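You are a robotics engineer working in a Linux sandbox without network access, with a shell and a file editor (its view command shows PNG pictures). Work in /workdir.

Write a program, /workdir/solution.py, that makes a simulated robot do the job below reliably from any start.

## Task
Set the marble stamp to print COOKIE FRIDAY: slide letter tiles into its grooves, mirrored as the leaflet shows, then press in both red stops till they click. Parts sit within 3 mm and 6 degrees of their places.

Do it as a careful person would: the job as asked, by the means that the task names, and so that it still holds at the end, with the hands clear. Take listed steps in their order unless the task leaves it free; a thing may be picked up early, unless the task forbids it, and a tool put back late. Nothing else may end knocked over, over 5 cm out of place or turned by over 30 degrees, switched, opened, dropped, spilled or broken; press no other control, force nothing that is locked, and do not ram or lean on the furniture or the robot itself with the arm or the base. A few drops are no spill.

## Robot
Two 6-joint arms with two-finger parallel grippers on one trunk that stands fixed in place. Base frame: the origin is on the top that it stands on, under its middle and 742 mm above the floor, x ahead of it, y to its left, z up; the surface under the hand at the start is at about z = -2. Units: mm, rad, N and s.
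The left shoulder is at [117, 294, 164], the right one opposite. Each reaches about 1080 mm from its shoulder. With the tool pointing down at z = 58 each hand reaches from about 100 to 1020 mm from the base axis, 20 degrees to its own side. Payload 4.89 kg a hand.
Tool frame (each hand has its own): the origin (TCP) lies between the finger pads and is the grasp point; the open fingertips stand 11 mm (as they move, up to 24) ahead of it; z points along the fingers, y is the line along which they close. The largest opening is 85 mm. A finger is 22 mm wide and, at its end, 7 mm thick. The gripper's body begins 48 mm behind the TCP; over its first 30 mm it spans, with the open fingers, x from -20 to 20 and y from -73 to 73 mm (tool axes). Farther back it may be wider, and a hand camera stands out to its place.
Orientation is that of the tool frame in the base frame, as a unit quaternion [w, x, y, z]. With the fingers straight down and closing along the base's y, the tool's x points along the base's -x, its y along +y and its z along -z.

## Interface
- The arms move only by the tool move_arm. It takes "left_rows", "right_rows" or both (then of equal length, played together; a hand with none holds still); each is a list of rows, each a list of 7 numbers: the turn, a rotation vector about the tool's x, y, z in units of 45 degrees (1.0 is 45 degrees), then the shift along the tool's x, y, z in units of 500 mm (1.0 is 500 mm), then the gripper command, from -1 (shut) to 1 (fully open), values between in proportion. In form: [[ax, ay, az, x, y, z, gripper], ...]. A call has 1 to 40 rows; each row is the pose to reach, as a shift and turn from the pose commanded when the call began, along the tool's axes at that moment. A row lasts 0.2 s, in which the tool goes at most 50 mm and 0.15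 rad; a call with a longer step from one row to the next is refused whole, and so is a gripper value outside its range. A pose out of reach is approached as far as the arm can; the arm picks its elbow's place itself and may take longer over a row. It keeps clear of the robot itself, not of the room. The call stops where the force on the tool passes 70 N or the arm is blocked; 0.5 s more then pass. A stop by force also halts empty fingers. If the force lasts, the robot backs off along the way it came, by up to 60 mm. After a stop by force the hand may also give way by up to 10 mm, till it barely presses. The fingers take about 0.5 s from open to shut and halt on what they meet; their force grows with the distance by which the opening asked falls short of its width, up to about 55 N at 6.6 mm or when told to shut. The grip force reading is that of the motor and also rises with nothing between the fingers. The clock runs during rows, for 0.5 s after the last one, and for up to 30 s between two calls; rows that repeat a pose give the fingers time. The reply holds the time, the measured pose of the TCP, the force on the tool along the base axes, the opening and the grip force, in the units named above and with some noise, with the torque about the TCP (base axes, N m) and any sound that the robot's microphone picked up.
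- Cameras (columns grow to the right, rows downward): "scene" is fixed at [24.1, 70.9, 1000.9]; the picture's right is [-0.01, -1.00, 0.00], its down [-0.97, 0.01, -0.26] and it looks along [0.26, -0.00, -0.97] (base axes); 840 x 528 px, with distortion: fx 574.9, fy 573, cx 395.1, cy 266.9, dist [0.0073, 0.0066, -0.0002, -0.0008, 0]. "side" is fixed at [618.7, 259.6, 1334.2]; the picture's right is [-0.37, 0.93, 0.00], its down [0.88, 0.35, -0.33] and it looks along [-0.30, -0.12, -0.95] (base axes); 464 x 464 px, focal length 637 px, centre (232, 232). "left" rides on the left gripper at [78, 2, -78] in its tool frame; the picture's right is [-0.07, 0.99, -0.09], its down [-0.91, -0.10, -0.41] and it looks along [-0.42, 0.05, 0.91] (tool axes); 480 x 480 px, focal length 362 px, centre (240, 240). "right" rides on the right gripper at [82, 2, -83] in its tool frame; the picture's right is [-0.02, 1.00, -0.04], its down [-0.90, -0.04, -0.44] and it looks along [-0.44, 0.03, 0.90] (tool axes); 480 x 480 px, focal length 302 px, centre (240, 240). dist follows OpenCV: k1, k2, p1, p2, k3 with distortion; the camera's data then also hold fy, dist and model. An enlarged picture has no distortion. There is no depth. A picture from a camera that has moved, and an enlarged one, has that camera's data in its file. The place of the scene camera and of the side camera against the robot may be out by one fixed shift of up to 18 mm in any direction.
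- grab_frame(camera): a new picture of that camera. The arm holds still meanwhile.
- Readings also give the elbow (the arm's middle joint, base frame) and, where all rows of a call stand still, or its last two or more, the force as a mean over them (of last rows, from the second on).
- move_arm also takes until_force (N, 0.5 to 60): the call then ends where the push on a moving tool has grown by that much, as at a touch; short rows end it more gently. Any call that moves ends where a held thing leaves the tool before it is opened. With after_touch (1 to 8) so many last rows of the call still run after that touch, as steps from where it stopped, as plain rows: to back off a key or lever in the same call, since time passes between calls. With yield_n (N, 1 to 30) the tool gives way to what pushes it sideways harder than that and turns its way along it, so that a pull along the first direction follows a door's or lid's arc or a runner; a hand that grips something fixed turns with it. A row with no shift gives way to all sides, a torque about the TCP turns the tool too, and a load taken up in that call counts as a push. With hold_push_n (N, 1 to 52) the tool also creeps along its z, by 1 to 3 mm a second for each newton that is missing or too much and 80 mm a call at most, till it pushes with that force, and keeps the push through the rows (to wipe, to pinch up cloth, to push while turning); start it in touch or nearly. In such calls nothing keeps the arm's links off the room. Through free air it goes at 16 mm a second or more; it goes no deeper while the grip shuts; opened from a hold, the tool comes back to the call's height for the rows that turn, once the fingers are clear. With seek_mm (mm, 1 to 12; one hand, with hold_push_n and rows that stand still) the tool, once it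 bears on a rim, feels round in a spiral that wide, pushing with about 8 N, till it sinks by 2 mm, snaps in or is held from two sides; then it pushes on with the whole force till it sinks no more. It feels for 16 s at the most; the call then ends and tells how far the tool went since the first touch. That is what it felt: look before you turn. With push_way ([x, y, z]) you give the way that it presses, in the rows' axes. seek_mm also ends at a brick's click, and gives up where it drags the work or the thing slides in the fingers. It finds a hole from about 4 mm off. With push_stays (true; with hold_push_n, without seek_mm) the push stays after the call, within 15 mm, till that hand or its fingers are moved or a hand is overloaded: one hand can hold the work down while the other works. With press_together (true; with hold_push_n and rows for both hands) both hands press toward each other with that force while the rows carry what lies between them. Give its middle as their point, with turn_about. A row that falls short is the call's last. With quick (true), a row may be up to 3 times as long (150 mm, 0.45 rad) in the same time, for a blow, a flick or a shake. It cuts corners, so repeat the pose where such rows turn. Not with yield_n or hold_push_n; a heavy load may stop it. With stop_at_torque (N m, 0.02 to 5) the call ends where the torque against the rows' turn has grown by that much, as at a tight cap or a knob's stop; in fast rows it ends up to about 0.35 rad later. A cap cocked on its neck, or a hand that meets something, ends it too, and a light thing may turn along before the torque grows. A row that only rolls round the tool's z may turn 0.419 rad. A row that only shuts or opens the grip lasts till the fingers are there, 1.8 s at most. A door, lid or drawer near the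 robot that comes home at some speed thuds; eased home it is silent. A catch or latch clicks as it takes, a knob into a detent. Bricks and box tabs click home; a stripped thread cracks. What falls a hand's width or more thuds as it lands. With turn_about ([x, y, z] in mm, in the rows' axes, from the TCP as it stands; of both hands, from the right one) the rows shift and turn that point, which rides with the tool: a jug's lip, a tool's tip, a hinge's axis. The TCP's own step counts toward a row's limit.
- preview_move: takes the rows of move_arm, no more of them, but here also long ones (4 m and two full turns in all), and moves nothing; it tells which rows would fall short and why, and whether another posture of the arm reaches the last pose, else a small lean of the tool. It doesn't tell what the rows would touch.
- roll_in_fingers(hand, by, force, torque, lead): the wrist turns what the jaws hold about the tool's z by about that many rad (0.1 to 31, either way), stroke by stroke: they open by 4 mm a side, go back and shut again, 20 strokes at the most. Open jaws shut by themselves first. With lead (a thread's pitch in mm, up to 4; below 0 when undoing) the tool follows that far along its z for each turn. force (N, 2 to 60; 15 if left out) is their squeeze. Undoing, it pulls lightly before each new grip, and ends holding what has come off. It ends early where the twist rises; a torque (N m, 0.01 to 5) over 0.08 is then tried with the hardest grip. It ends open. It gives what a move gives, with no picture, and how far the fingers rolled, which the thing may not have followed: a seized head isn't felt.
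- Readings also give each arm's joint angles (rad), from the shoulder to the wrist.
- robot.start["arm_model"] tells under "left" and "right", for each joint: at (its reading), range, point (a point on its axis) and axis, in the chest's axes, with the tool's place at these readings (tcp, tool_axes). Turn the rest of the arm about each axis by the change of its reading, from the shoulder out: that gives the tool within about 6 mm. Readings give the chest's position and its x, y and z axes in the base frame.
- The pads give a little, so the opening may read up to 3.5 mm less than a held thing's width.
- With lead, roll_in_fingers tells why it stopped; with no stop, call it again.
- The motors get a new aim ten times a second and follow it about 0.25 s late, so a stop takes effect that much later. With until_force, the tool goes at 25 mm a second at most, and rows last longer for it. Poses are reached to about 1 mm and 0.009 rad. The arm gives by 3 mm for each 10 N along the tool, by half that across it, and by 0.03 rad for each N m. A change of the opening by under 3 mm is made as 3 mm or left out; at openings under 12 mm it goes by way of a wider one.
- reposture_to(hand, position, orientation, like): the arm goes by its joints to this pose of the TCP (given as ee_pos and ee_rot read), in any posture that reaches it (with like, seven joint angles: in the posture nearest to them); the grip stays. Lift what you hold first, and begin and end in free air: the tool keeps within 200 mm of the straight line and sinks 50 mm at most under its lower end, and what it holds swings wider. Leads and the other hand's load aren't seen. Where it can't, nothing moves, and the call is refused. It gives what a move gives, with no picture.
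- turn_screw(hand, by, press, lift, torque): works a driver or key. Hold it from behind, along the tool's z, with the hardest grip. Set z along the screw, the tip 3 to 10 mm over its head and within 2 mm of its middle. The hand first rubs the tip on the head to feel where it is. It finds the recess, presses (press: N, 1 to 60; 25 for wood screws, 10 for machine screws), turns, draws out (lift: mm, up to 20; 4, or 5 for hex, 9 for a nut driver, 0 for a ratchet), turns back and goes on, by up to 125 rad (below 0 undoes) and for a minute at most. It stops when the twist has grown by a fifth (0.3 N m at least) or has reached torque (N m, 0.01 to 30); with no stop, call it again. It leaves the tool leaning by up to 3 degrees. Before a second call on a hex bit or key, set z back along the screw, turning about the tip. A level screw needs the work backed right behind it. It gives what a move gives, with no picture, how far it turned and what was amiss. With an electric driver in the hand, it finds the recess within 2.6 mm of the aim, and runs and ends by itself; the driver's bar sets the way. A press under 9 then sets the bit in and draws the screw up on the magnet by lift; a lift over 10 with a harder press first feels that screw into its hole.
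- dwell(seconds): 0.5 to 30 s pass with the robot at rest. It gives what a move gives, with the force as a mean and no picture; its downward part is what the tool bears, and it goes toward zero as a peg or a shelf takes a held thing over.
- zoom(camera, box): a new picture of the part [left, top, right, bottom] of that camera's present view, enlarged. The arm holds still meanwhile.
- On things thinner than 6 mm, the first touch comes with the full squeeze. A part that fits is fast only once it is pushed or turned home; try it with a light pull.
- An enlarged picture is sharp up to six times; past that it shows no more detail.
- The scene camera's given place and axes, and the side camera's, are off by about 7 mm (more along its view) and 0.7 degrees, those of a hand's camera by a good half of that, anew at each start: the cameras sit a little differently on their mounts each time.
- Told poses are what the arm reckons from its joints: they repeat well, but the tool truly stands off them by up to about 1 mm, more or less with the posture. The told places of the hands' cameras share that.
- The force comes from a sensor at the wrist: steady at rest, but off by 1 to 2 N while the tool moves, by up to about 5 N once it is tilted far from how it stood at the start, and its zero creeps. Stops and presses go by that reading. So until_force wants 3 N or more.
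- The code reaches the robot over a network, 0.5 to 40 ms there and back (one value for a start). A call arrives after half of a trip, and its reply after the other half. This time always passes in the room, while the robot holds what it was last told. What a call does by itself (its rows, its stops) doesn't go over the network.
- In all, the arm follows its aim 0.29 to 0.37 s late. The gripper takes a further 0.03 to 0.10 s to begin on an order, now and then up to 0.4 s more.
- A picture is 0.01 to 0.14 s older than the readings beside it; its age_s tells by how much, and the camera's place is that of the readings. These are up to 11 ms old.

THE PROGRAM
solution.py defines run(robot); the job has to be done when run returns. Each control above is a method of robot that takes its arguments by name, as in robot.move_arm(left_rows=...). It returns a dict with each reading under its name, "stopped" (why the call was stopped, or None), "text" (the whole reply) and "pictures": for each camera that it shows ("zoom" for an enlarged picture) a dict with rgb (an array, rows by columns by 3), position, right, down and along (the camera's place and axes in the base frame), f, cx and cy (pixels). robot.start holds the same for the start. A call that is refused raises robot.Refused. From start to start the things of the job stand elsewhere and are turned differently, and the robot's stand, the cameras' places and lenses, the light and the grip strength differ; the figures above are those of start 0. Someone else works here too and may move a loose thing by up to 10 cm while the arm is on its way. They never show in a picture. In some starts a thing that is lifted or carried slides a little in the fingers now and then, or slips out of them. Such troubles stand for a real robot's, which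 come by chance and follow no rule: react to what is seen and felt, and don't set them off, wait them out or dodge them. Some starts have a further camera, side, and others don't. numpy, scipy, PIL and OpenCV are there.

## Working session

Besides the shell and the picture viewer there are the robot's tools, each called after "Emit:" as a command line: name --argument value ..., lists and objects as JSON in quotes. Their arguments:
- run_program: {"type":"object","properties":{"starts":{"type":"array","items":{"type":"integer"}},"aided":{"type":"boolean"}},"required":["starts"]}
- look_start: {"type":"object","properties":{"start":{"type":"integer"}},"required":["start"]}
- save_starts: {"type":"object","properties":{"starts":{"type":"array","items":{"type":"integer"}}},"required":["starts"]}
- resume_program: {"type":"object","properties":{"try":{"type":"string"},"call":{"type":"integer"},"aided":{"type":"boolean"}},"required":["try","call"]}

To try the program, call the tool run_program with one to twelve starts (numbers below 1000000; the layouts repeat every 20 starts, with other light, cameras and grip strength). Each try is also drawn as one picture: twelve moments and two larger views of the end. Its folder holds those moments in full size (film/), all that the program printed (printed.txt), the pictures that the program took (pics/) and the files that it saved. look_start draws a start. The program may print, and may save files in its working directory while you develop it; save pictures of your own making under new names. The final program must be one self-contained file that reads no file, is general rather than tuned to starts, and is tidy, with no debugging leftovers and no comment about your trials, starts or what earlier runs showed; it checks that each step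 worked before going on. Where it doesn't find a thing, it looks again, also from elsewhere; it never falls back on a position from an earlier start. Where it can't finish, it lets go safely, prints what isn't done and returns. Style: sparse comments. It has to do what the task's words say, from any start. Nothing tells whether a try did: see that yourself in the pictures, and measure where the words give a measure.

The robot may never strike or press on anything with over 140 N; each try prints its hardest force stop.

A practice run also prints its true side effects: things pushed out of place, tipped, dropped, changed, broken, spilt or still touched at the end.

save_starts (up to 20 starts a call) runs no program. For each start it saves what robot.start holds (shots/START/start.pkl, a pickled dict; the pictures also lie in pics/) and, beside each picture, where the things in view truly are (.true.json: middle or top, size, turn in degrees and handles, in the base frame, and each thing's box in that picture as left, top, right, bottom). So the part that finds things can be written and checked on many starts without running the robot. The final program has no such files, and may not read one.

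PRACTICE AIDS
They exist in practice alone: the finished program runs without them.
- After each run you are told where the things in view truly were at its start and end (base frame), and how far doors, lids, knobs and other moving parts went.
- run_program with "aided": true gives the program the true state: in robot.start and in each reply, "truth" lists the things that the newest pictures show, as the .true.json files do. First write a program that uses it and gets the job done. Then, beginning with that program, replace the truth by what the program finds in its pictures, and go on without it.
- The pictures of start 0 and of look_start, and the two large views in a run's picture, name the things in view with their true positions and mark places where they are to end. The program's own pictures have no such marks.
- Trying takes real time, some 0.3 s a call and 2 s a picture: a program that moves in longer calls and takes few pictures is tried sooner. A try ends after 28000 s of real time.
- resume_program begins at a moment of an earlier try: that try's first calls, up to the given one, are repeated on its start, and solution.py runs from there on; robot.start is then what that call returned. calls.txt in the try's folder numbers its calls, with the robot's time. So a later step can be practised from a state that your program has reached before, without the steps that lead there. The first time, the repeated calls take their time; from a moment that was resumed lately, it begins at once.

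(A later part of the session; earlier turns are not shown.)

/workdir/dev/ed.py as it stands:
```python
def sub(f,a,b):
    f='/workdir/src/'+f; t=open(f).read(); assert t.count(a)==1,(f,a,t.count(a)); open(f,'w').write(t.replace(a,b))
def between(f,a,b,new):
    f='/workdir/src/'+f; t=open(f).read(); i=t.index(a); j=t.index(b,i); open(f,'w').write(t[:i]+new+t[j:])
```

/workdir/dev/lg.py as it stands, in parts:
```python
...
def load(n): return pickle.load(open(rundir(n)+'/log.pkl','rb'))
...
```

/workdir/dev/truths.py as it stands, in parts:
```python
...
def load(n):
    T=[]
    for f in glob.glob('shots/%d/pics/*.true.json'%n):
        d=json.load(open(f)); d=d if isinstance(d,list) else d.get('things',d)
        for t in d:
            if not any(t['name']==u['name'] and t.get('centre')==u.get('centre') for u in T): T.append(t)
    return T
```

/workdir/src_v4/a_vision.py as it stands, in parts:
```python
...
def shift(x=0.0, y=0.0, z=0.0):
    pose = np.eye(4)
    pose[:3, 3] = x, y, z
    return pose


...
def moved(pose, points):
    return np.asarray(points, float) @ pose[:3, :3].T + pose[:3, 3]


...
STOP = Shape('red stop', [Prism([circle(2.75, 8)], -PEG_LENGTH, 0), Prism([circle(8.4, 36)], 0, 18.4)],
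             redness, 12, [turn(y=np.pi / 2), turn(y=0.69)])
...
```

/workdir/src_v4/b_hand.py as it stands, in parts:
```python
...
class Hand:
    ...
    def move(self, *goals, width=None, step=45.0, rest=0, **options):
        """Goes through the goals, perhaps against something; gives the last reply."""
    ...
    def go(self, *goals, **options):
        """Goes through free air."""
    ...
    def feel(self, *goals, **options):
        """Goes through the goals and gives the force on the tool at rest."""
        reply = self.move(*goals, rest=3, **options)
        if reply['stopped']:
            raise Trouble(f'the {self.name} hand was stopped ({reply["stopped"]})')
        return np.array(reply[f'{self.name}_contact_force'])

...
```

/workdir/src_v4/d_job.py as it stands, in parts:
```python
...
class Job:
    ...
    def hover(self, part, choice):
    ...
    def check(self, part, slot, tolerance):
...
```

```bash
cd /workdir && head -c 29000 src/d_job.py
```

```text
# ---------------------------------------------------------------- planning

GRIP_LAG = 4.0
TIPPING = np.pi / 6


@dataclass
class Plan:
    """A way to take a part: its pose, the tool's pose in that frame, and where the tool goes next."""
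    pose: np.ndarray
    grip: np.ndarray
    onward: list
    cost: float = 0.0

    @property
    def tool(self):
        return self.pose @ self.grip


def clearance(tool, opening, points):
    """How near the gripper and its camera come to any of the points."""
    x, y, z = moved(inv(tool), points).T
    boxes = [(0, 11, opening / 2 + 7.5, FINGERTIP), (0, 7.5, opening / 2 + 15, 17),
             (0, 15, opening / 2 + 27, -2), (0, 21, 60, -30), (0, 38, 60, -75), (80, 25, 20, -72)]
    return min(np.max([abs(x - middle) - wide, abs(y) - deep, z - front], 0).min()
               for middle, wide, deep, front in boxes)


def width_in(grip, shape):
    x, y, z = moved(inv(grip), shape.skin).T
    return 2 * abs(y[(abs(x) < 12.5) & (z < FINGERTIP + 1.5)]).max()


def flip_of(grip):
    return 0.0 if grip[1, 1] > 0 else np.pi


def stances(part):
    """The part's frames in which y is level, each with how far it is tipped about y."""
    for quarter in range(4):
        twist = turn(z=quarter * np.pi / 2)
        x, y, z = unit((part.pose @ twist)[2, :3])
        if abs(y) < 0.3:
            yield twist, np.arctan2(x, z) % (2 * np.pi)


class Planner:
    def __init__(self, scene):
        self.scene = scene
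        self.blocked = []

    def grip(self, lag, flip, lean=0.0, stance=np.eye(4), deeper=0.0):
        """The tool's pose in a part's frame; leaning fingers take it higher up, to spare their corners."""
        hold = shift(lag, 0, FINGERTIP - 1.5 + 8 * abs(lean) - deeper) @ turn(z=flip) @ DOWN
        return shift(*MIDDLE) @ stance @ grow(1 / self.scene.scale) @ turn(y=lean) @ hold

    def lifted(self, tool):
        return at_height(tool, max(self.scene.stamp[2, 3] + 31 + FINGERTIP, tool[2, 3] + 20))

    def lookout(self, slot, grip):
        """From here the camera sees both the held part and the way into its groove."""
        x, z = (ENTRY_X, 12) if not flip_of(grip) else (HOLE_X - 3, 24) if slot.shape is STOP else (HOLE_X + 5, 12)
        return self.scene.stamp @ shift(x, slot.pose[1, 3], z) @ grip

    def pusher(self, flip):
        """The pose of the shut fingers against a tile's back, in the tile's frame."""
        behind = shift(FINGER_WIDTH / 2, 0, FINGERTIP + 3.5) @ turn(z=flip) @ DOWN
        return shift(PITCH / 2) @ grow(1 / self.scene.scale) @ behind

    def route(self, start, slot, grip):
        """From a pick round the front of the stamp to the lookout, and home."""
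        stamp, lookout = self.scene.stamp, self.lookout(slot, grip)
        if self.scene.over_stamp(place_of(start)):
            first, second = place_of(start), place_of(lookout)
        elif moved(inv(stamp), place_of(start))[0] < STAMP_X:
            first, second = moved(stamp, [(-70, -70, 0), (70, -70, 0)])
        else:
            second = moved(stamp, (STAMP_X + 15, slot.pose[1, 3], 0))
            first = (place_of(start) + second) / 2
        way = [start, placed(start, first), placed(lookout, second), lookout]
        return [at_height(pose, self.lifted(start)[2, 3]) for pose in way] + [lookout, stamp @ slot.pose @ grip]

    def seatings(self, part, slot, hand):
        shape = part.shape
        if part.askew:
            return
        if shape is STOP and not is_upright(part.pose):
            for twist, tilt in stances(part):
                pose, grip = part.pose @ twist, self.grip(2, np.pi, TIPPING)
                if tilt < 2 and self.has_room(hand, pose @ grip, part):
                    yield Plan(pose, grip, self.route(pose @ grip, slot, grip))
            return
        lags, leans = ([GRIP_LAG], [0, 0.25]) if shape is STOP else ([2, -2, 5, -5], [0, 0.25, -0.25])
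        for k, flip, lag, lean in product(range(shape.symmetry), (0, np.pi), lags, leans):
            pose, grip = part.pose @ turn(z=2 * np.pi * k / shape.symmetry), self.grip(lag, flip, lean)
            cost = 40 * abs(lean) + 0.05 * abs(lag - 1) + (5 * (flip == 0) if shape is STOP else 0.2 * (flip != 0))
            if is_upright(pose):
                yield Plan(pose, grip, self.route(pose @ grip, slot, grip), cost)

    def pushes(self, part, slot, hand):
        """Ways to take a tile that is already under the lips of its groove."""
        for k, flip in product(range(part.shape.symmetry), (0, np.pi)):
            pose, home = part.pose @ turn(z=2 * np.pi * k / part.shape.symmetry), self.scene.stamp @ slot.pose
            x, y, z = moved(inv(home), place_of(pose))
            if -5 < x < ENTRY_X - 7 - slot.pose[0, 3] and abs(y) < 4 and abs(z) < 8 and angle_between(pose, home) < 0.2:
                grip = self.grip(GRIP_LAG, flip)
                yield Plan(at_height(pose, home[2, 3]), grip, [home @ grip])

    def has_room(self, hand, tool, part):
        """Whether the tool may lean this far: only away from its arm, on the near side of the stamp."""
        place, back = place_of(tool), -tool[:3, 2]
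        return (abs(wrap(np.arctan2(back[1], back[0]) - hand.bearing(place))) < 0.7
                and place[0] < 290 and abs(place[1] - self.scene.stamp[1, 3]) < 170
                and clearance(tool, 28, self.scene.obstacles(part)) > 3)

    def set_on_table(self, shape, pose):
        return shift(z=self.scene.table + 0.5 - underside(shape, pose)) @ pose

    def tippings(self, part, slot, hand):
        """Ways to give a lying part a quarter turn toward upright."""
        for twist, tilt in stances(part):
            grip = self.grip(2, np.pi, TIPPING, twist @ turn(y=tilt - np.pi / 2))
            tool = part.pose @ grip
            if (not part.askew and 1 < tilt < 3.5 and width_in(grip, part.shape) < 21
                    and self.has_room(hand, tool, part)):
                tipped = part.pose @ about(MIDDLE, twist @ turn(y=np.pi / 2) @ inv(twist))
                end = self.set_on_table(part.shape, tipped) @ grip
                yield Plan(part.pose, grip, [shift(z=25) @ tool, shift(z=25) @ end, end])

    def clearing(self, part, hand):
        """A free place on the table, its x showing the way that a tool can lean there."""
        points, y = self.scene.obstacles(part), self.scene.stamp[1, 3]
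        leans = [turn(y=lean) @ shift(z=FINGERTIP) @ DOWN for lean in (np.pi / 2 - TIPPING, -TIPPING)]

        def room(option):
            place, swing = option
            frame = shift(*place) @ turn(z=hand.bearing(place) + swing)
            gaps = [clearance(frame @ lean, 28, points) for lean in leans]
            return (min(norm((points - place)[:, :2], axis=1).min() / 2 - 15, *gaps, 18)
                    - 5 * abs(swing) - hand.span(place) / 100)

        places = np.array(list(product(range(120, 250, 20), y + np.arange(-120, 121, 20), [self.scene.table + 9])))
        place, swing = max(product(places, (0, 0.35, -0.35)), key=room)
        return shift(*place) @ turn(z=hand.bearing(place) + swing)

    def removals(self, part, slot, hand):
        """Ways to take a part, however it lies, to the clearing."""
        clearing, upright = self.clearing(part, hand), is_upright(part.pose)
        for (twist, tilt), flip, lag, lean in product(stances(part), (0, np.pi), (0, 6, -6), (0, 0.3, TIPPING)):
            stance = twist @ turn(y=tilt)
            grip = self.grip(lag, flip, lean, stance, 0 if upright and not part.askew else 3)
            yaw = heading(clearing) - heading(part.pose @ stance) + (np.pi if 0.5 < tilt < 3.5 else 0)
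            pose = shift(*(place_of(clearing) - part.middle)) @ about(part.middle, turn(z=yaw)) @ part.pose
            end = self.set_on_table(part.shape, pose) @ grip
            high = self.lifted(part.pose @ grip)
            yield Plan(part.pose, grip, [high, at_height(end, high[2, 3]), end],
                       20 * lean + 0.1 * abs(lag) + 0.3 * width_in(grip, part.shape))

    def approach(self, hand, tool):
        z, hover = np.clip(hand.aim[2, 3], CRUISE, 320), tool @ shift(z=-28)
        return [hand.raised(z), at_height(hover, z), hover]

    def ranked(self, part, hand, plans, least_gap):
        scene, rated = self.scene, []
        points = scene.obstacles(part)
        open_ground = [board.mean(0) for board in scene.boards] + [place_of(scene.stamp)]
        for plan in plans:
            tool, end = plan.tool, plan.onward[-1]
            yaws = [hand.coordinates(pose)[5] for pose in (tool, end)]
            gap = clearance(tool, width_in(plan.grip, part.shape) + 6, points)
            if (max(abs(yaws[0] - hand.azimuth(tool)), abs(yaws[1] - hand.azimuth(end))) > 2.97
                    or not 222 < hand.span(moved(tool, WRIST)) < 900 or gap < least_gap
                    or not hand.keeps_elbow_in(at_height(tool, CRUISE))):
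                continue
            overhang = min(norm((place_of(tool @ hand.mount) - place)[:2]) for place in open_ground)
            failures = sum(norm(place_of(tool) - place_of(old)) < 4 and abs(tool[:3, 1] @ old[:3, 1]) > 0.9
                           for old in self.blocked)
            rated.append((plan.cost + 3 * max(0, 2 - gap) + max(0, overhang - 90) / 15
                          + 0.3 * abs(yaws[0] - yaws[1]) + 8 * failures, plan))
        return [plan for _, plan in sorted(rated, key=lambda item: item[0])]

    def choose(self, ways, part, slot, least_gap=-1.5):
        """The hand and the best of the ways that it can follow, if any."""
        near, far = sorted(self.scene.hands, key=lambda hand: hand.span(part.middle))
        options = [(hand, self.ranked(part, hand, ways(part, slot, hand), least_gap)) for hand in (near, far)]
        for leaning, (hand, plans), fold in product((False, True), options, (False, True)):
            plans = [plan for plan in plans if (plan.tool[2, 2] > -0.98) == leaning]
            if not plans or fold and hand is near and not leaning:
                continue
            self.scene.make_way(hand, fold)
            for plan in plans[:12]:
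                if hand.reaches(*self.approach(hand, plan.tool), plan.tool, *plan.onward):
                    D('plan', ways.__name__, hand.name, 'cost %.1f' % plan.cost, place_of(plan.grip).round(1), flip_of(plan.grip) > 0, 'lean %.2f' % np.arccos(min(1, -plan.tool[2, 2])))
                    return hand, plan
        return None


# ---------------------------------------------------------------- the job

class Job:
    def __init__(self, robot):
        readings = dict(robot.start)
        self.mishaps = (Trouble, robot.Refused)
        self.hands = [Hand(robot, name, readings) for name in ('left', 'right')]
        self.scene = Scene(self.hands)
        self.planner = Planner(self.scene)
        self.hand, self.grip, self.taken_at = self.hands[0], None, None
        self.slots = [Part(TILES[letter], shift(GROOVE_END + (k + 0.5) * PITCH, y, -GROOVE_DEPTH))
                      for word, y in zip(WORDS, (GROOVE_Y, -GROOVE_Y)) for k, letter in enumerate(word[::-1])]
        self.slots += [Part(STOP, shift(HOLE_X, y, -GROOVE_DEPTH)) for y in (GROOVE_Y, -GROOVE_Y)]

    def work(self):
        self.prepare()
        D('parts', ''.join(sorted(p.shape.name[-1] for p in self.scene.loose)))
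        for slot in self.slots:
            self.fill(slot)
        self.inspect()

    def prepare(self):
        for _ in range(4):
            try:
                for hand in self.hands:
                    hand.go(hand.raised(340))
                self.scene.calibrate()
                return self.scene.find_boards()
            except self.mishaps:
                continue
        raise Trouble('the stamp could not be measured')

    def fill(self, slot):
        scene, part, lost, failures = self.scene, None, False, 0
        for _ in range(20):
            D('=== fill', slot.shape.name)
            try:
                if lost:
                    self.recover(part, failures > 1)
                part, lost = scene.find(slot.shape), False
                if self.advance(part, slot):
                    scene.loose.remove(part)
                    scene.seated.append(slot)
                    return
            except StalePlan:
                continue
            except self.mishaps:
                lost, failures = part is not None, failures + 1
                if failures > 8:
                    raise
        raise Trouble(f'the {slot.shape.name} would not go in')

    def advance(self, part, slot):
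        """Takes the part a step nearer to its slot; tells whether it sits there now."""
        planner = self.planner
        if slot.shape is not STOP and self.hover(part, planner.choose(planner.pushes, part, slot, -4)):
            return self.slide(part, slot)
        plan = self.hover(part, planner.choose(planner.seatings, part, slot))
        if plan:
            self.take(part)
            self.carry(plan)
            self.lower(part, slot, plan.grip)
            return self.press(part, slot) if slot.shape is STOP else self.slide(part, slot)
        plan = self.hover(part, planner.choose(planner.tippings, part, slot)
                          or planner.choose(planner.removals, part, slot, -8))
        if not plan:
            raise Trouble(f'the {part.shape.name} is out of reach')
        self.take(part)
        self.set_down(*plan.onward)
        self.scene.find_again(part, place_of(plan.onward[-1]))
        return False

    def hover(self, part, choice):
        if not choice:
            return None
        hand, plan = choice
        self.hand, self.grip, part.pose = hand, plan.grip, plan.pose
        hand.go(*self.planner.approach(hand, plan.tool), rest=2,
                width=width_in(plan.grip, part.shape) + (14 if part.askew else 6))
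        if not part.askew:
            self.scene.confirm(hand, part)
        return plan

    def take(self, part):
        hand, tool = self.hand, part.pose @ self.grip
        if hand.move(tool @ shift(z=-20), tool @ shift(z=20 * part.askew), step=4, until_force=6)['stopped']:
            self.planner.blocked.append(tool)
            if not part.askew and norm(place_of(hand.pose) - place_of(tool)) > 3:
                raise Trouble(f'the fingers do not get round the {part.shape.name}')
            hand.move(hand.aim @ shift(z=-2.5 if part.askew else -0.5))
        hand.close()

    def set_down(self, *way):
        hand, self.taken_at = self.hand, None
        hand.go(*way[:-1], shift(z=16) @ way[-1], step=25)
        hand.move(shift(z=-10) @ way[-1], step=2, until_force=4)
        hand.release()
        hand.go(hand.aim @ shift(z=-40))

    def carry(self, plan):
        hand, self.taken_at = self.hand, self.hand.aim
        hand.go(self.planner.lifted(hand.aim), *plan.onward[1:-1], step=25, rest=2)

    def take_aim(self, part, grip):
        """Sees from the lookout how the part sits in the fingers, and where the stamp is."""
        hand, expected = self.hand, self.hand.pose @ inv(grip)
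        view = hand.look(moved(expected, MIDDLE), 26).crop(moved(expected, MIDDLE), 26, 10)
        square = part.shape is not STOP
        pose, support = fit(view, part.shape, expected, (0.5, 0.5, 0.3, 0.004, 0.004, 0.01 * square, 0), slack=2.5)
        if support < 0.6 or norm(change_of(inv(expected) @ pose)[[0, 2]]) > 1.1:
            spread = (0.5 if square else 0.1, 0.5, 4, 0.004, 0.05 * square, 0, 0)
            fits = [fit(view, part.shape, expected @ shift(z=-sag), spread, (1.5, 1.2, 1, 0.6), 2) for sag in (0, 3, 7)]
            pose, support = max(fits, key=lambda item: item[1])
        if support < 0.5 or not hand.holding:
            raise Trouble(f'the {part.shape.name} has slipped')
        self.grip = inv(pose) @ hand.pose
        if not self.scene.track_stamp(hand.look(moved(self.scene.stamp, (45, 0, 0)), 62), Part(part.shape, pose)):
            raise Trouble('the stamp has moved')

    def lower(self, part, slot, grip):
        """Feels a tile into the mouth of its groove, or a stop into its hole, and lets go."""
        hand = self.hand
        if slot.shape is STOP:
            x, heights, trial, last = HOLE_X, (24, 8), 2.0, 1.3
            offsets = [(0, 0), (0, 0), *circle(1.2, 6), *circle(2.2, 8)]
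        else:
            x, heights, trial, last = ENTRY_X, (12, 8), 3.5, 0.3
            offsets = [(0, 0), (2, 0), (2, 0.7), (2, -0.7), (2, 1.4), (2, -1.4)]
        hand.clicked = False
        for offset in offsets:
            self.take_aim(part, grip)
            pose = self.scene.stamp @ shift(x, slot.pose[1, 3], -GROOVE_DEPTH) @ shift(*offset)
            above = [pose @ shift(z=z) @ self.grip for z in heights]
            free = hand.feel(*above, step=8)
            if (hand.feel(pose @ shift(z=trial) @ self.grip, step=2.5) - free)[2] < 3.2 or hand.clicked:
                break
            hand.go(above[0], self.planner.lookout(slot, self.grip), step=8, rest=2)
        else:
            raise Trouble(f'the {part.shape.name} does not go in')
        if not hand.holding:
            raise Trouble(f'the {part.shape.name} has slipped')
        hand.move(pose @ shift(z=last) @ self.grip)
        part.pose, self.taken_at = pose, None
        hand.release()

    def slide(self, part, slot):
        """Pushes a tile along its groove with the shut fingers, till it is felt to bear on something."""
        hand, home, pusher = self.hand, self.scene.stamp @ slot.pose, self.planner.pusher(flip_of(self.grip))
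        way, back = moved(inv(home), place_of(part.pose))[0], unit(home[:3, 0])
        hand.go(home @ shift(way + 6, 0, 5) @ pusher, step=15)
        forces = [hand.feel(width=0) @ back]
        for left in [*np.arange(way - 6, 3, -14)[:2], *np.arange(way - 50, 8, -30), *np.arange(2, -4.5, -1)]:
            forces.append(hand.feel(home @ shift(left) @ pusher, step=5 if len(forces) < 3 else 10) @ back)
            part.pose = home @ shift(left)
            if forces[-1] > np.median(forces[:-1]) + 1.3:
                break
        D('slid', '%.0f' % left, np.round(forces, 1))
        hand.go(shift(*3 * back) @ hand.aim, shift(*3 * back) @ shift(z=25) @ hand.aim, step=15)
        if left > 2:
            raise Trouble(f'the {part.shape.name} sticks')
        hand.go(shift(z=60) @ home @ self.planner.grip(GRIP_LAG, flip_of(pusher)), width=25, rest=2)
        return self.check(part, slot, 1.8)

    def press(self, part, slot):
        hand = self.hand
        top = rigid(part.pose @ shift(z=STOP_HEIGHT)) @ shift(GRIP_LAG, 0, FINGERTIP) @ turn(z=flip_of(self.grip)) @ DOWN
        hand.go(hand.aim @ shift(z=-20), shift(z=9) @ top)
        free = hand.feel(width=0)
        goal = shift(z=-2) @ top
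        for _ in range(14):
            force = hand.feel(goal, step=3) - free
            if hand.clicked or force[2] > 54:
                break
            goal = shift(*0.15 * force[:2], -2.5) @ goal
        hand.go(shift(z=10) @ top, step=10)
        hand.go(shift(z=50) @ top, width=25, rest=2)
        if not hand.clicked:
            raise Trouble('the stop did not click')
        return self.check(part, slot, 3)

    def misfit(self, view, slot):
        """How far the part is seen from its slot, and its pose."""
        home = self.scene.stamp @ slot.pose
        score, shape, pose = max((examine(view, slot.shape, home, slack) for slack in (1, 5)), key=lambda item: item[0])
        fits = score > 0.5 and shape is slot.shape and (shape is STOP or angle_between(pose, home) < 0.1)
        D('seat', slot.shape.name, shape.name[-1], '%.2f' % score, change_of(inv(home) @ pose)[[0, 1, 5]].round(2))
        return norm(place_of(pose) - place_of(home)) if fits else np.inf, pose

    def check(self, part, slot, tolerance):
        scene = self.scene
        part.pose = scene.stamp @ slot.pose
        view = self.hand.look(moved(scene.stamp, (slot.pose[0, 3], 0, 0)), 75)
        if scene.track_stamp(view, part) and self.misfit(view, slot)[0] < tolerance:
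            return True
        for view in scene.from_above(place_of(scene.stamp), 100, 280)[0]:
            if scene.track_stamp(view, part):
                miss, pose = self.misfit(view, slot)
                if miss < np.inf:
                    part.pose = pose
                    return miss < tolerance
        raise Trouble(f'the {slot.shape.name} is not in its place')

    def inspect(self):
        scene, unsure = self.scene, self.slots
        for far_hand_first in (False, True):
            for view in scene.from_above(place_of(scene.stamp), 100, 280, (0,), far_hand_first)[0]:
                if scene.track_stamp(view):
                    unsure = [slot for slot in unsure if self.misfit(view, slot)[0] > 3]
            if not unsure:
                return
        scene.seated = [slot for slot in self.slots if slot not in unsure]

    def let_go(self):
        """Puts back what the hand carries and draws clear; tells whether it carried something."""
        hand, start = self.hand, self.taken_at
        hand.move(rest=2)
        if hand.holding and start is not None:
            self.set_down(self.planner.lifted(hand.aim), self.planner.lifted(start), start)
            return True
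        self.taken_at = None
        if hand.holding:
            hand.release()
        hand.go(hand.aim @ shift(z=-40))
        return False

    def recover(self, part, repeated):
        """Finds the part anew; one that keeps failing at one place probably does not lie as it seems to."""
        places = [moved(self.hand.pose, (0, 0, FINGERTIP)), part.middle]
        if self.let_go():
            places.reverse()
        self.scene.find_stamp()
        found = self.scene.find_again(part, *places)
        found.askew |= repeated and norm(found.middle - part.middle) < 8

    def withdraw(self):
        steps = [self.let_go] if self.hand.holding else []
        for step in steps + [hand.park for hand in sorted(self.hands, key=lambda hand: hand.aim[2, 3])]:
            try:
                step()
            except self.mishaps as trouble:
                print('While drawing back:', trouble)


def run(robot):
    job = Job(robot)
    try:
        job.work()
    except job.mishaps as trouble:
        print('Stopped:', trouble)
    job.withdraw()
    missing = [slot.shape.name for slot in job.slots if slot not in job.scene.seated]
    print('Not done: ' + ', '.join(missing) if missing else 'Done: all tiles are set and both stops have clicked.')
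```

```bash
cd /workdir && cat build.sh src/y_log.py src/z_sab.py && ls runs | tail -20 && grep -h "slid " runs/020_*/trace.txt | head -80
```

```text
#!/bin/bash
cd /workdir; cat src/[a-m]_*.py src/y_log.py > solution.py
if [ -n "$1" ]; then cat src/z_sab.py >> solution.py; echo "$1" >> solution.py; fi
python3 -c "import solution"


def S(p): return '%s yaw %.2f s %.4f lean %s' % (place_of(p).round(2), np.degrees(heading(p)), scale_of(p), np.degrees(lean_of(p))[:2].round(1))
import pickle, traceback, sys
_LOG = []; _TXT = []; _CALLS = [0]; _TRUTH = {}
def D(*a): _TXT.append('[%d] ' % _CALLS[0] + ' '.join(str(x) for x in a))
def _who(k=2):
    f = sys._getframe(k); o = []
    while f and len(o) < 2:
        if f.f_code.co_name not in ('<listcomp>', 'examine', 'reaches', '_move', '_go', 'move', 'go', 'feel', '<lambda>', '<genexpr>'): o.append(f.f_code.co_name)
        f = f.f_back
    return '<'.join(o)
_look0, _fit0, _move0, _reach0, _run0 = Hand.look, fit, Hand.move, Hand.reaches, run
def _look(self, point, half):
    v = _look0(self, point, half); _CALLS[0] += 1
    _LOG.append(dict(kind='view', rgb=v.rgb.astype(np.uint8), id=id(v.rgb), keep=None, pose=v.pose, f=v.focal, c=v.centre, tool=self.pose, width=self.width, hand=self.name, fix=self.camera_error.copy(), point=np.array(point), half=half, who=_who(), fits=[], call=_CALLS[0], truth=_TRUTH.get(_CALLS[0])))
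    return v
def fit(v, shape, pose, *a, **k):
    r = _fit0(v, shape, pose, *a, **k)
    i = next(i for i in range(len(_LOG) - 1, -1, -1) if _LOG[i]['pose'] is v.pose)
    _LOG[i]['fits'].append(dict(name=getattr(shape, 'name', 'stamp'), start=pose, pose=r[0], support=r[1], args=(a, k), blind=np.packbits(v.blind), who=_who()))
    d = change_of(inv(rigid(pose)) @ rigid(r[0]))
    if 'identify' not in _who() and 'ranged' not in _who(): D('fit', i, _who(), getattr(shape, 'name', 'stamp'), 'sup %.2f' % r[1], 'd', d[:3].round(2), np.degrees(d[3:]).round(1), '->', place_of(r[0]).round(1), '%.1f' % np.degrees(heading(r[0])))
    return r
_exam0 = examine
def examine(*a, **k):
    r = _exam0(*a, **k)
    if 'identify' not in _who(): D('exam', _who(), r[1].name, '%.2f' % r[0], S(r[2]))
    return r
np.set_printoptions(suppress=True, linewidth=200)
def _move(self, *g, **k):
    goal = g[-1] if g else self.aim
    r = _move0(self, *g, **k); d = change_of(inv(rigid(goal)) @ self.pose)
    D('mv', self.name[0], _who(), 't', r['clock'], place_of(goal).round(1), 'e', d[:3].round(2), (d[3:] * 1000).round(0), 'F', r[self.name + '_contact_force'], 'M', r[self.name + '_moment'], 'w', self.width, r['stopped'] or '', r.get('heard', ''))
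    return r
class _Robot:
    def __init__(s, r): s.r, s.start, s.Refused = r, r.start, r.Refused
    def __getattr__(s, n):
        def f(**k):
            if n != 'zoom': _CALLS[0] += 1
            try: r = getattr(s.r, n)(**k)
            except s.Refused as e: D('REFUSED', n, e); raise
            if n == 'zoom': _TRUTH[_CALLS[0] + 1] = r.get('truth')
            if n == 'preview_move' and any('short' in x for x in r): D('short', _who(), r['text'][:300].replace('\n', ' '))
            return r
        return f
Hand.look, Hand.move = _look, _move
def _init(self, *a): Exception.__init__(self, *a); D('TROUBLE', _who(), *a)
Trouble.__init__ = _init
def run(robot):
    try: _run0(_Robot(robot))
    except Exception: print(traceback.format_exc()[-700:])
    pickle.dump(_LOG, open('log.pkl', 'wb')); open('trace.txt', 'w').write('\n'.join(_TXT) + '\n')
    n = [sum(' fit %d take_aim<' % i in t for t in _TXT) for i in range(len(_LOG))]
    if max(n, default=0) > 1: print('wide fits', [i for i in range(len(n)) if n[i] > 1])
    print('\n'.join([t[:130] for t in _TXT if 'TROUBLE' in t or 'REFUSED' in t][:6]))

# dev only: throws some parts down on purpose, to practise the recovery
_carry0, _fill0 = Job.carry, Job.fill
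_SAB = {}
def _carry(self, plan):
    part = _SAB.get("part")
    todo = _SAB.pop('now', None)
    if todo is None: return _carry0(self, plan)
    h, sc = self.hand, self.scene
    where, rot, height = todo
    if where == 'table': p = place_of(self.planner.clearing(part, h)) + (10, 0, -9)
    elif where == 'board': p = np.r_[part.middle[:2], sc.board_top]
    else: p = moved(sc.stamp, where)
    T = about(moved(h.aim, (0, 0, 22)), turn(*(h.aim[:3, :3] @ rot))) @ h.aim
    T = shift(*(p + (0, 0, height + 12) - moved(T, (0, 0, 22)))) @ T
    sc.make_way(h, True)
    h.go(at_height(h.aim, 125), at_height(T, 125), T, rest=1)
    h.move(width=45, rest=2)
    h.go(shift(z=20) @ h.aim)
    raise Trouble('sabotage %s' % (todo,))
def _fill(self, slot):
    k = self.slots.index(slot)
    if k in SKIP: return
    if k in SABOTAGE: _SAB['now'] = SABOTAGE[k]
    return _fill0(self, slot)
Job.carry, Job.fill = _carry, _fill
_take0 = Job.take
def _take(self, part): _SAB['part'] = part; return _take0(self, part)
Job.take = _take
017_start5
017_start7
018_start13
018_start14
018_start2
018_start8
019_start1
019_start10
019_start11
019_start12
019_start4
019_start5
019_start6
019_start7
020_start16
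020_start17
020_start18
020_start4
020_start5
020_start7
[132] slid 0 [-0.6  0.3 -0.1  0.1 -0.1 -0.  -0.1  0.3  2.3]
[156] slid 0 [-0.7  0.   0.1 -0.  -0.2 -0.3 -0.2  1.9]
[188] slid 1 [0.4 1.1 0.9 1.1 0.7 1.1 2.8]
[213] slid 0 [-0.4 -0.4 -0.2  0.2 -0.  -0.   1.9]
[239] slid -2 [-0.5 -0.  -0.1 -0.3 -0.3 -0.2 -0.2  0.1  1.6]
[263] slid -1 [-0.6 -0.   0.2 -0.   0.3  1.2  1.8]
[288] slid 0 [-0.6  0.1  0.2 -0.1  0.2  0.1  0.3  0.3  1.9]
[316] slid -2 [0.3 1.1 1.  1.2 1.2 1.  1.1 0.9 0.9 3.1]
[366] slid 0 [0.4 1.1 0.7 1.  1.  0.9 2.  3.1]
[418] slid 0 [-0.3  0.1 -0.1 -0.1 -0.1 -0.   2.3]
[443] slid 0 [-0.6 -0.2  0.1 -0.3  0.4  0.4  2.2]
[474] slid -3 [0.5 1.5 1.6 1.1 1.3 1.3 1.2 1.4 3. ]
[85] slid -1 [-0.1  0.5 -0.1  0.3  0.2 -0.2  0.3  0.2  0.3  2.9]
[111] slid -1 [0.1 0.5 0.7 0.4 0.2 0.6 0.5 0.3 3.5]
[137] slid -1 [0.1 0.7 0.4 0.3 0.8 0.4 0.7 0.7 3.1]
[161] slid -1 [-0.1  1.   0.5  0.3  0.2  0.6  0.2  2.3]
[190] slid -2 [-0.1 -0.1  0.3  0.4  0.4  0.3  0.4  0.1  2. ]
[216] slid -1 [0.1 0.5 0.7 0.4 0.6 0.5 3. ]
[243] slid -1 [0.1 0.3 0.2 0.7 0.3 0.4 0.6 0.4 0.6 2.9]
[268] slid -1 [-0.3  0.7  0.3  0.6  0.4  0.4  0.4  0.7  2. ]
[295] slid -1 [-0.   0.1  0.3  0.6  0.1  0.6  0.4  0.5  1.8]
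[321] slid -2 [-0.2  0.3  0.1  0.2  0.6  0.5  0.2  1.1  3.1]
[347] slid -1 [-0.3  0.2  0.   0.5  0.2  0.6  0.5  2.6]
[371] slid -2 [0.4 0.3 0.2 0.8 0.5 0.6 0.7 2.7]
[83] slid 0 [0.4 0.  0.9 0.8 1.1 1.1 0.6 0.1 3. ]
[110] slid -2 [-0.3  0.2  0.2  0.1  0.5  0.2  0.5  0.4  0.5  3.3]
[138] slid -2 [-0.4  0.7  1.2  0.5  0.4 -0.1  0.3 -0.1 -0.2  2.8]
[158] slid 74 [-0.1  1.3]
[183] slid -1 [-0.3 -0.1 -0.   0.4  0.4  0.3  0.   2.1]
[209] slid -1 [0.2 0.4 0.3 0.8 0.4 0.3 1.2 2.8]
[233] slid -1 [-0.3  0.4  0.5  0.4  0.1  0.4  1.9]
[258] slid 0 [-0.8  0.1  0.1  0.2  0.4  0.6 -0.2 -0.1  3. ]
[285] slid -2 [-0.4  0.5  0.1  0.2  0.1  0.7  0.2  0.3  0.4  2.9]
[313] slid -2 [0.2 0.7 0.7 1.  0.8 0.6 0.2 1.  1.1 3.9]
[339] slid -2 [-0.2  0.   0.4  0.8  0.6  0.5  1.   0.8  3.4]
[383] slid -1 [-0.3 -0.1  0.8  0.5 -0.1  0.6  1.   3. ]
[408] slid -2 [-0.1  0.1  0.3  0.5  0.6  1.1  1.   2.2]
[85] slid -1 [-0.4  0.7  0.6  0.9  0.7  0.8  0.6  0.7  0.8  3.3]
[111] slid -1 [0.1 0.4 1.1 0.8 0.5 1.1 1.  1.  2.7]
[150] slid -1 [-0.5  0.1  0.2  0.4  0.2  0.2 -0.   0.1  1.8]
[174] slid -1 [-0.4 -0.1 -0.1  0.  -0.  -0.  -0.1  1.8]
[199] slid -2 [-0.4  0.2 -0.1  0.3  0.  -0.  -0.1  0.1  2.8]
[223] slid -2 [-0.2 -0.  -0.  -0.1 -0.1 -0.1  0.2  2.5]
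[253] slid 1 [0.4 1.2 0.8 1.4 1.  0.7 0.9 3.7]
[281] slid -1 [-0.5  0.   0.5  0.4  0.4  0.3  0.1  0.3  2.6]
[309] slid -1 [0.4 1.  1.1 1.1 1.2 1.4 1.5 1.3 3.6]
[332] slid 1 [0.3 0.8 1.2 1.  0.9 3.1]
[362] slid -1 [-0.4  0.1  0.1  0.2  0.1 -0.   0.2  1.4]
[384] slid 0 [-0.   0.1  0.3  0.4  0.6  2.6]
[77] slid 126 [-0.4  1.3]
[114] slid 0 [-0.7  0.2  0.4  0.2  0.7  0.9  0.1  0.   1.8]
[150] slid -4 [-0.3  0.2  0.4  0.5  0.4  0.5  0.5  0.6  0.3  1.4  1.3  1.5]
[175] slid -1 [-0.1  0.5  0.3  0.7  0.6  0.1  1.1  0.5  2.3]
[202] slid -2 [-0.5  0.6  0.2  0.1  0.5  0.6  0.4  1.2  1.9]
[227] slid -1 [-0.3  0.3  0.6  0.4  0.9  0.4  1.3  1.9]
[262] slid 41 [-0.6  0.8]
[296] slid -1 [-0.4  0.3  0.3 -0.3  0.7  0.5  1.8]
[322] slid 0 [-0.6  0.6  0.7  0.5  1.1  0.4  0.2 -0.1  2.1]
[349] slid 0 [-0.2  0.1  0.3  0.4  0.4  0.6  1.   2.7]
[376] slid -2 [-0.6  0.6  0.3 -0.1  0.5  0.5  0.4  0.3  0.6  2.5]
[400] slid -1 [-0.1  0.5  0.3  0.8  1.2  1.   0.9  2.4]
[424] slid -1 [-0.3  0.7  0.1  0.2  0.7  0.6  1.5  2.1]
[449] slid -2 [-0.4  0.7  0.9  0.7  0.6  0.6  0.4  2.8]
[87] slid -2 [0.  0.  0.8 0.5 0.6 0.5 0.3 0.4 0.4 1.2 3.5]
[113] slid -1 [0.  0.6 0.6 0.8 0.3 0.7 0.5 0.9 3.5]
[138] slid -1 [-0.3  0.2  0.9  0.6  0.8  0.9  0.9  0.8  3.1]
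[163] slid -1 [-0.1  0.3  0.9  0.6  0.6  1.3  1.1  3.1]
[187] slid -1 [-0.4  0.8  0.8  0.3  0.6  0.4  0.5  2. ]
[213] slid -2 [-0.2  0.5  0.2  0.3  0.1  0.2  1.3  2.8]
[239] slid -1 [-0.4  0.7  0.4  0.3  0.7  0.4  0.1  0.1  0.   2.5]
[266] slid -1 [-0.2  0.5  0.3  0.6  0.5  0.7  0.4  0.3  2.2]
[291] slid 0 [-0.2  0.4  0.5  0.4  0.5  0.5  0.3  1.8]
[322] slid -1 [0.1 0.3 0.5 0.6 0.3 0.5 0.3 1.7]
[347] slid -2 [-0.2  0.3  0.3  0.5  0.6  0.5  0.2  1.5  3. ]
[373] slid -2 [0.2 0.9 0.7 0.7 1.  0.8 1.  3.2]
```

View /workdir/start0/pics/000_scene.png

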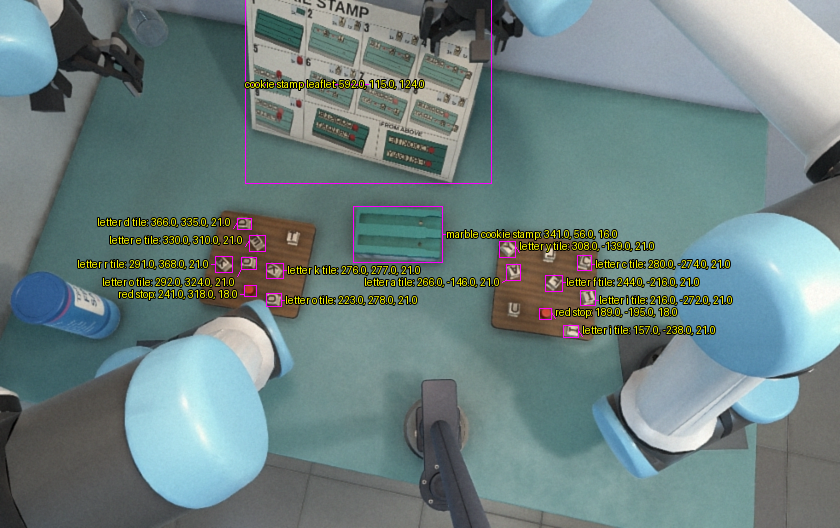

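```bash
cd /workdir && ls shots shots/* | head -60; ls dev; ls runs | head -40
```

```text
shots:
0
1
10
11
12
13
14
16
17
18
19
2
20
23
3
31
33
35
4
5
53
6
7
8
9

shots/0:
pics
start.pkl

shots/1:
pics
start.pkl

shots/10:
pics
start.pkl

shots/11:
pics
start.pkl

shots/12:
pics
start.pkl

shots/13:
pics
start.pkl

shots/14:
pics
start.pkl

shots/16:
pics
start.pkl

shots/17:
base0.py
ed.py
fitdim.py
letters.py
lg.py
old_c_job.py
r2.py
rect.py
t1.py
t2.py
t3.py
t4.py
t5.py
t6.py
t7.py
t8.py
truths.py
002_start9
003_start0
004_start0
006_start0
007_start0
008_start0
009_start0
010_start13
010_start16
010_start3
010_start6
010_start7
010_start8
011_start0
012_start0
013_start3
014_start0
014_start13
014_start3
014_start8
015_start9
016_start14
016_start9
017_start10
017_start14
017_start5
017_start7
018_start13
018_start14
018_start2
018_start8
019_start1
019_start10
019_start11
019_start12
019_start4
019_start5
019_start6
019_start7
020_start16
```

```bash
cd /workdir && ls shots/1/pics && python3 - <<'E'
import json,glob,cv2,numpy as np
ims=[]
for s in [0,1,2,3,4,5,6,7,8,9,10,11,12,13,14,16,17,18,19,20,23,31,33,35]:
    f=glob.glob(f'shots/{s}/pics/*scene.png')[0]
    t=json.load(open(f.replace('.png','.true.json')))
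    th=t if isinstance(t,list) else t.get('things',t)
    im=cv2.imread(f)
    box=None
    for x in th:
        if isinstance(x,dict) and 'leaflet' in str(x.get('name','')): box=x['box']
    if box is None: print(s,str(t)[:300]); continue
    l,tp,r,b=[int(v) for v in box]
    c=im[max(tp,0):b,max(l,0):r]
    c=cv2.resize(c,None,fx=1.3,fy=1.3,interpolation=cv2.INTER_CUBIC)
    o=np.zeros((270,330,3),np.uint8); h,w=min(270,c.shape[0]),min(330,c.shape[1]); o[:h,:w]=c[-h:,:w]
    cv2.putText(o,str(s),(5,262),0,.7,(0,255,255),2)
    ims.append(o)
while len(ims)%6: ims.append(np.zeros_like(ims[0]))
cv2.imwrite('v/leaflets.png',np.vstack([np.hstack(ims[i:i+6]) for i in range(0,len(ims),6)]))
E
```

```text
000_left.json
000_left.png
000_left.true.json
000_right.json
000_right.png
000_right.true.json
000_scene.json
000_scene.png
000_scene.true.json
000_side.json
000_side.png
000_side.true.json
23 {'time_s': 0.0, 'things': [{'name': 'letter e tile', 'centre': [257.0, 231.0, 20.0], 'size': [18.0, 25.0, 21.0], 'yaw': 120.0, 'tilt': 0, 'foot_top_z': [9.0, 31.0], 'box': [464, 203, 480, 220]}, {'name': 'letter i tile', 'centre': [221.0, -295.0, 20.0], 'size': [18.0, 25.0, 21.0], 'yaw': -127.0, 'ti
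```

View /workdir/v/leaflets.png

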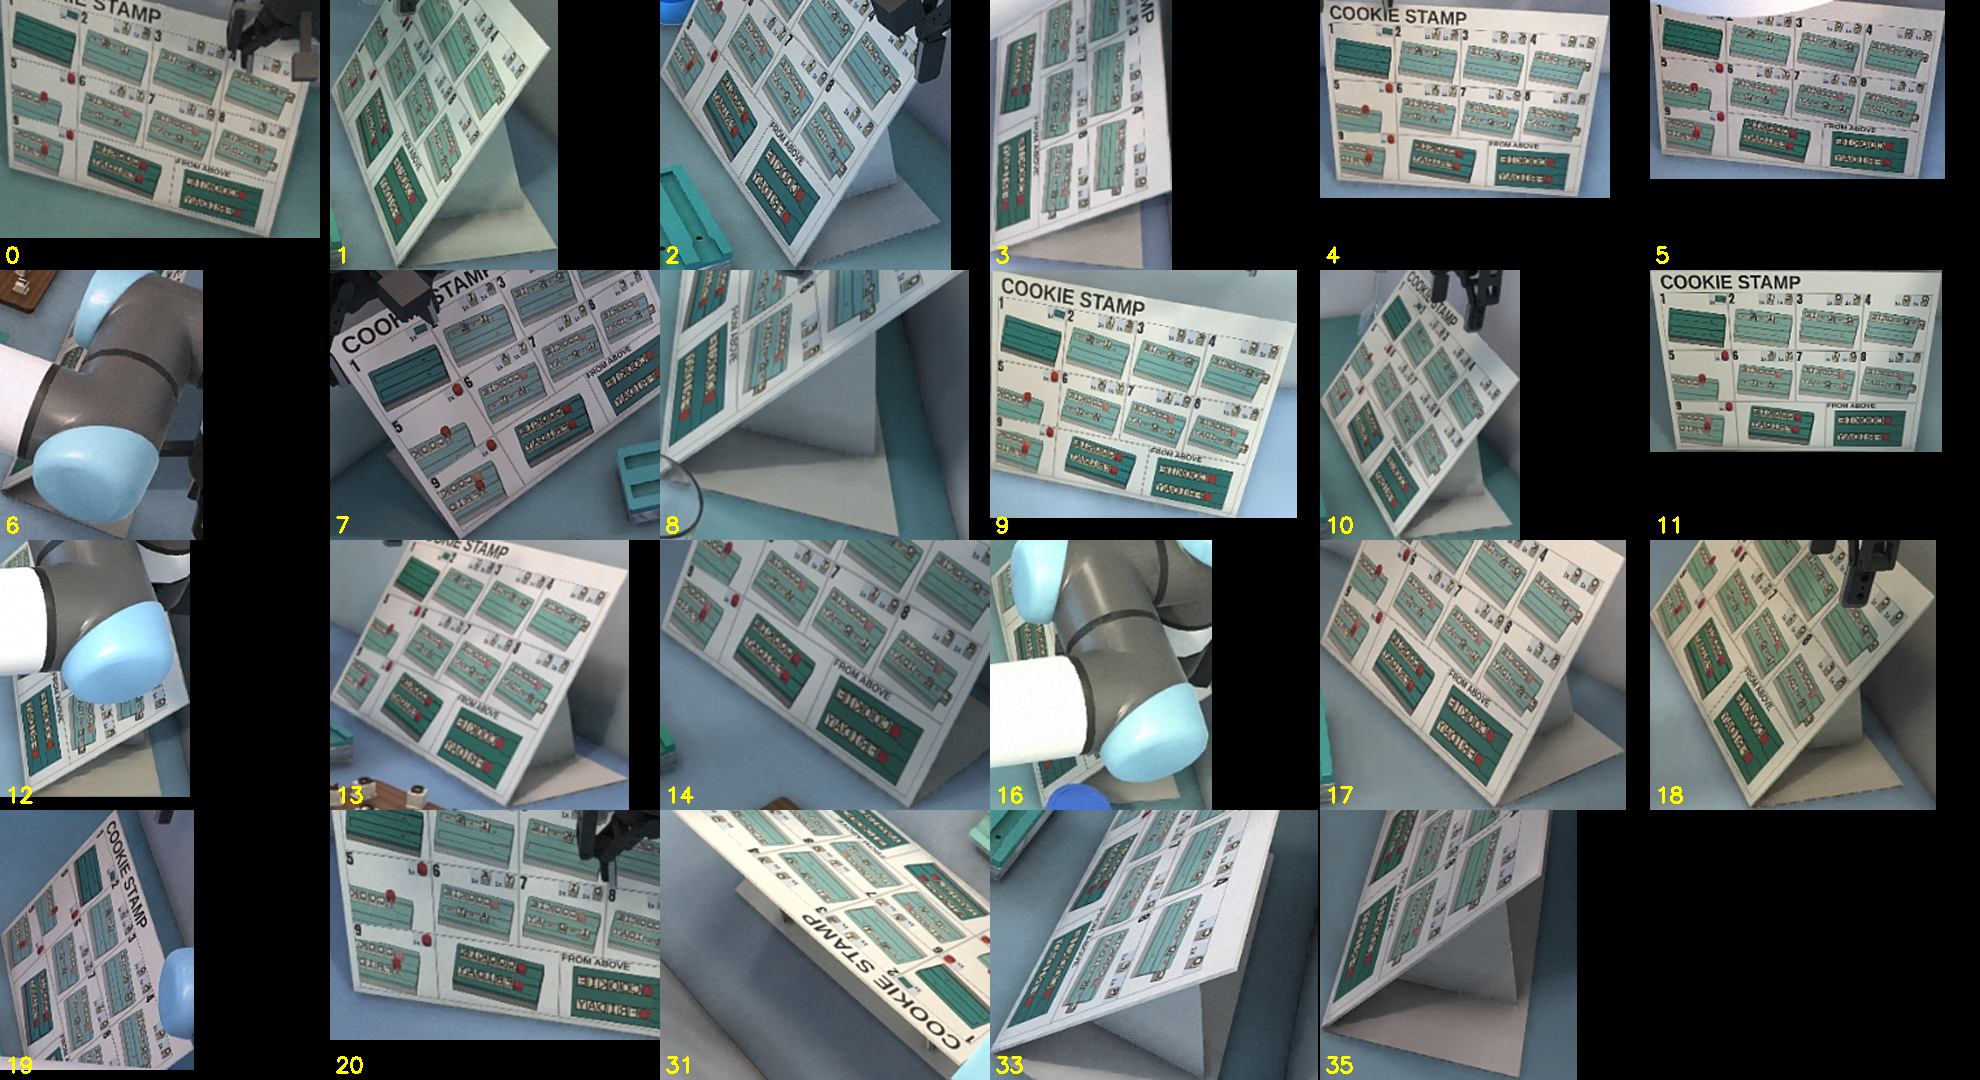

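```bash
cd /workdir && PYTHONPATH=dev python3 - <<'E'
from ed import sub
f='src/d_job.py'
sub(f,"""        hand.go(home @ shift(way + 6, 0, 5) @ pusher, step=15)
        forces = [hand.feel(width=0) @ back]
""","""        hand.go(home @ shift(way + 7, 0, 5) @ pusher, step=15)
        hand.move(width=0, rest=1)
        # The force reading depends on the way of the last move, so its zero is taken after a step forward.
        forces = [hand.feel(home @ shift(way + 3, 0, 3) @ pusher) @ back]
""")
sub(f,"""        planner = self.planner
        if slot.shape is not STOP and self.hover(""","""        planner, home = self.planner, moved(self.scene.stamp, slot.middle)
        if slot.shape is STOP and self.hand.clicked and norm(part.middle - home) < 6:
            return self.check(part, slot, 3)
        if slot.shape is not STOP and self.hover(""")
E
./build.sh
```

```text
Traceback (most recent call last):
  File "<stdin>", line 3, in <module>
  File "/workdir/dev/ed.py", line 2, in sub
    f='/workdir/src/'+f; t=open(f).read(); assert t.count(a)==1,(f,a,t.count(a)); open(f,'w').write(t.replace(a,b))
                           ~~~~^^^
FileNotFoundError: [Errno 2] No such file or directory: '/workdir/src/src/d_job.py'
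```

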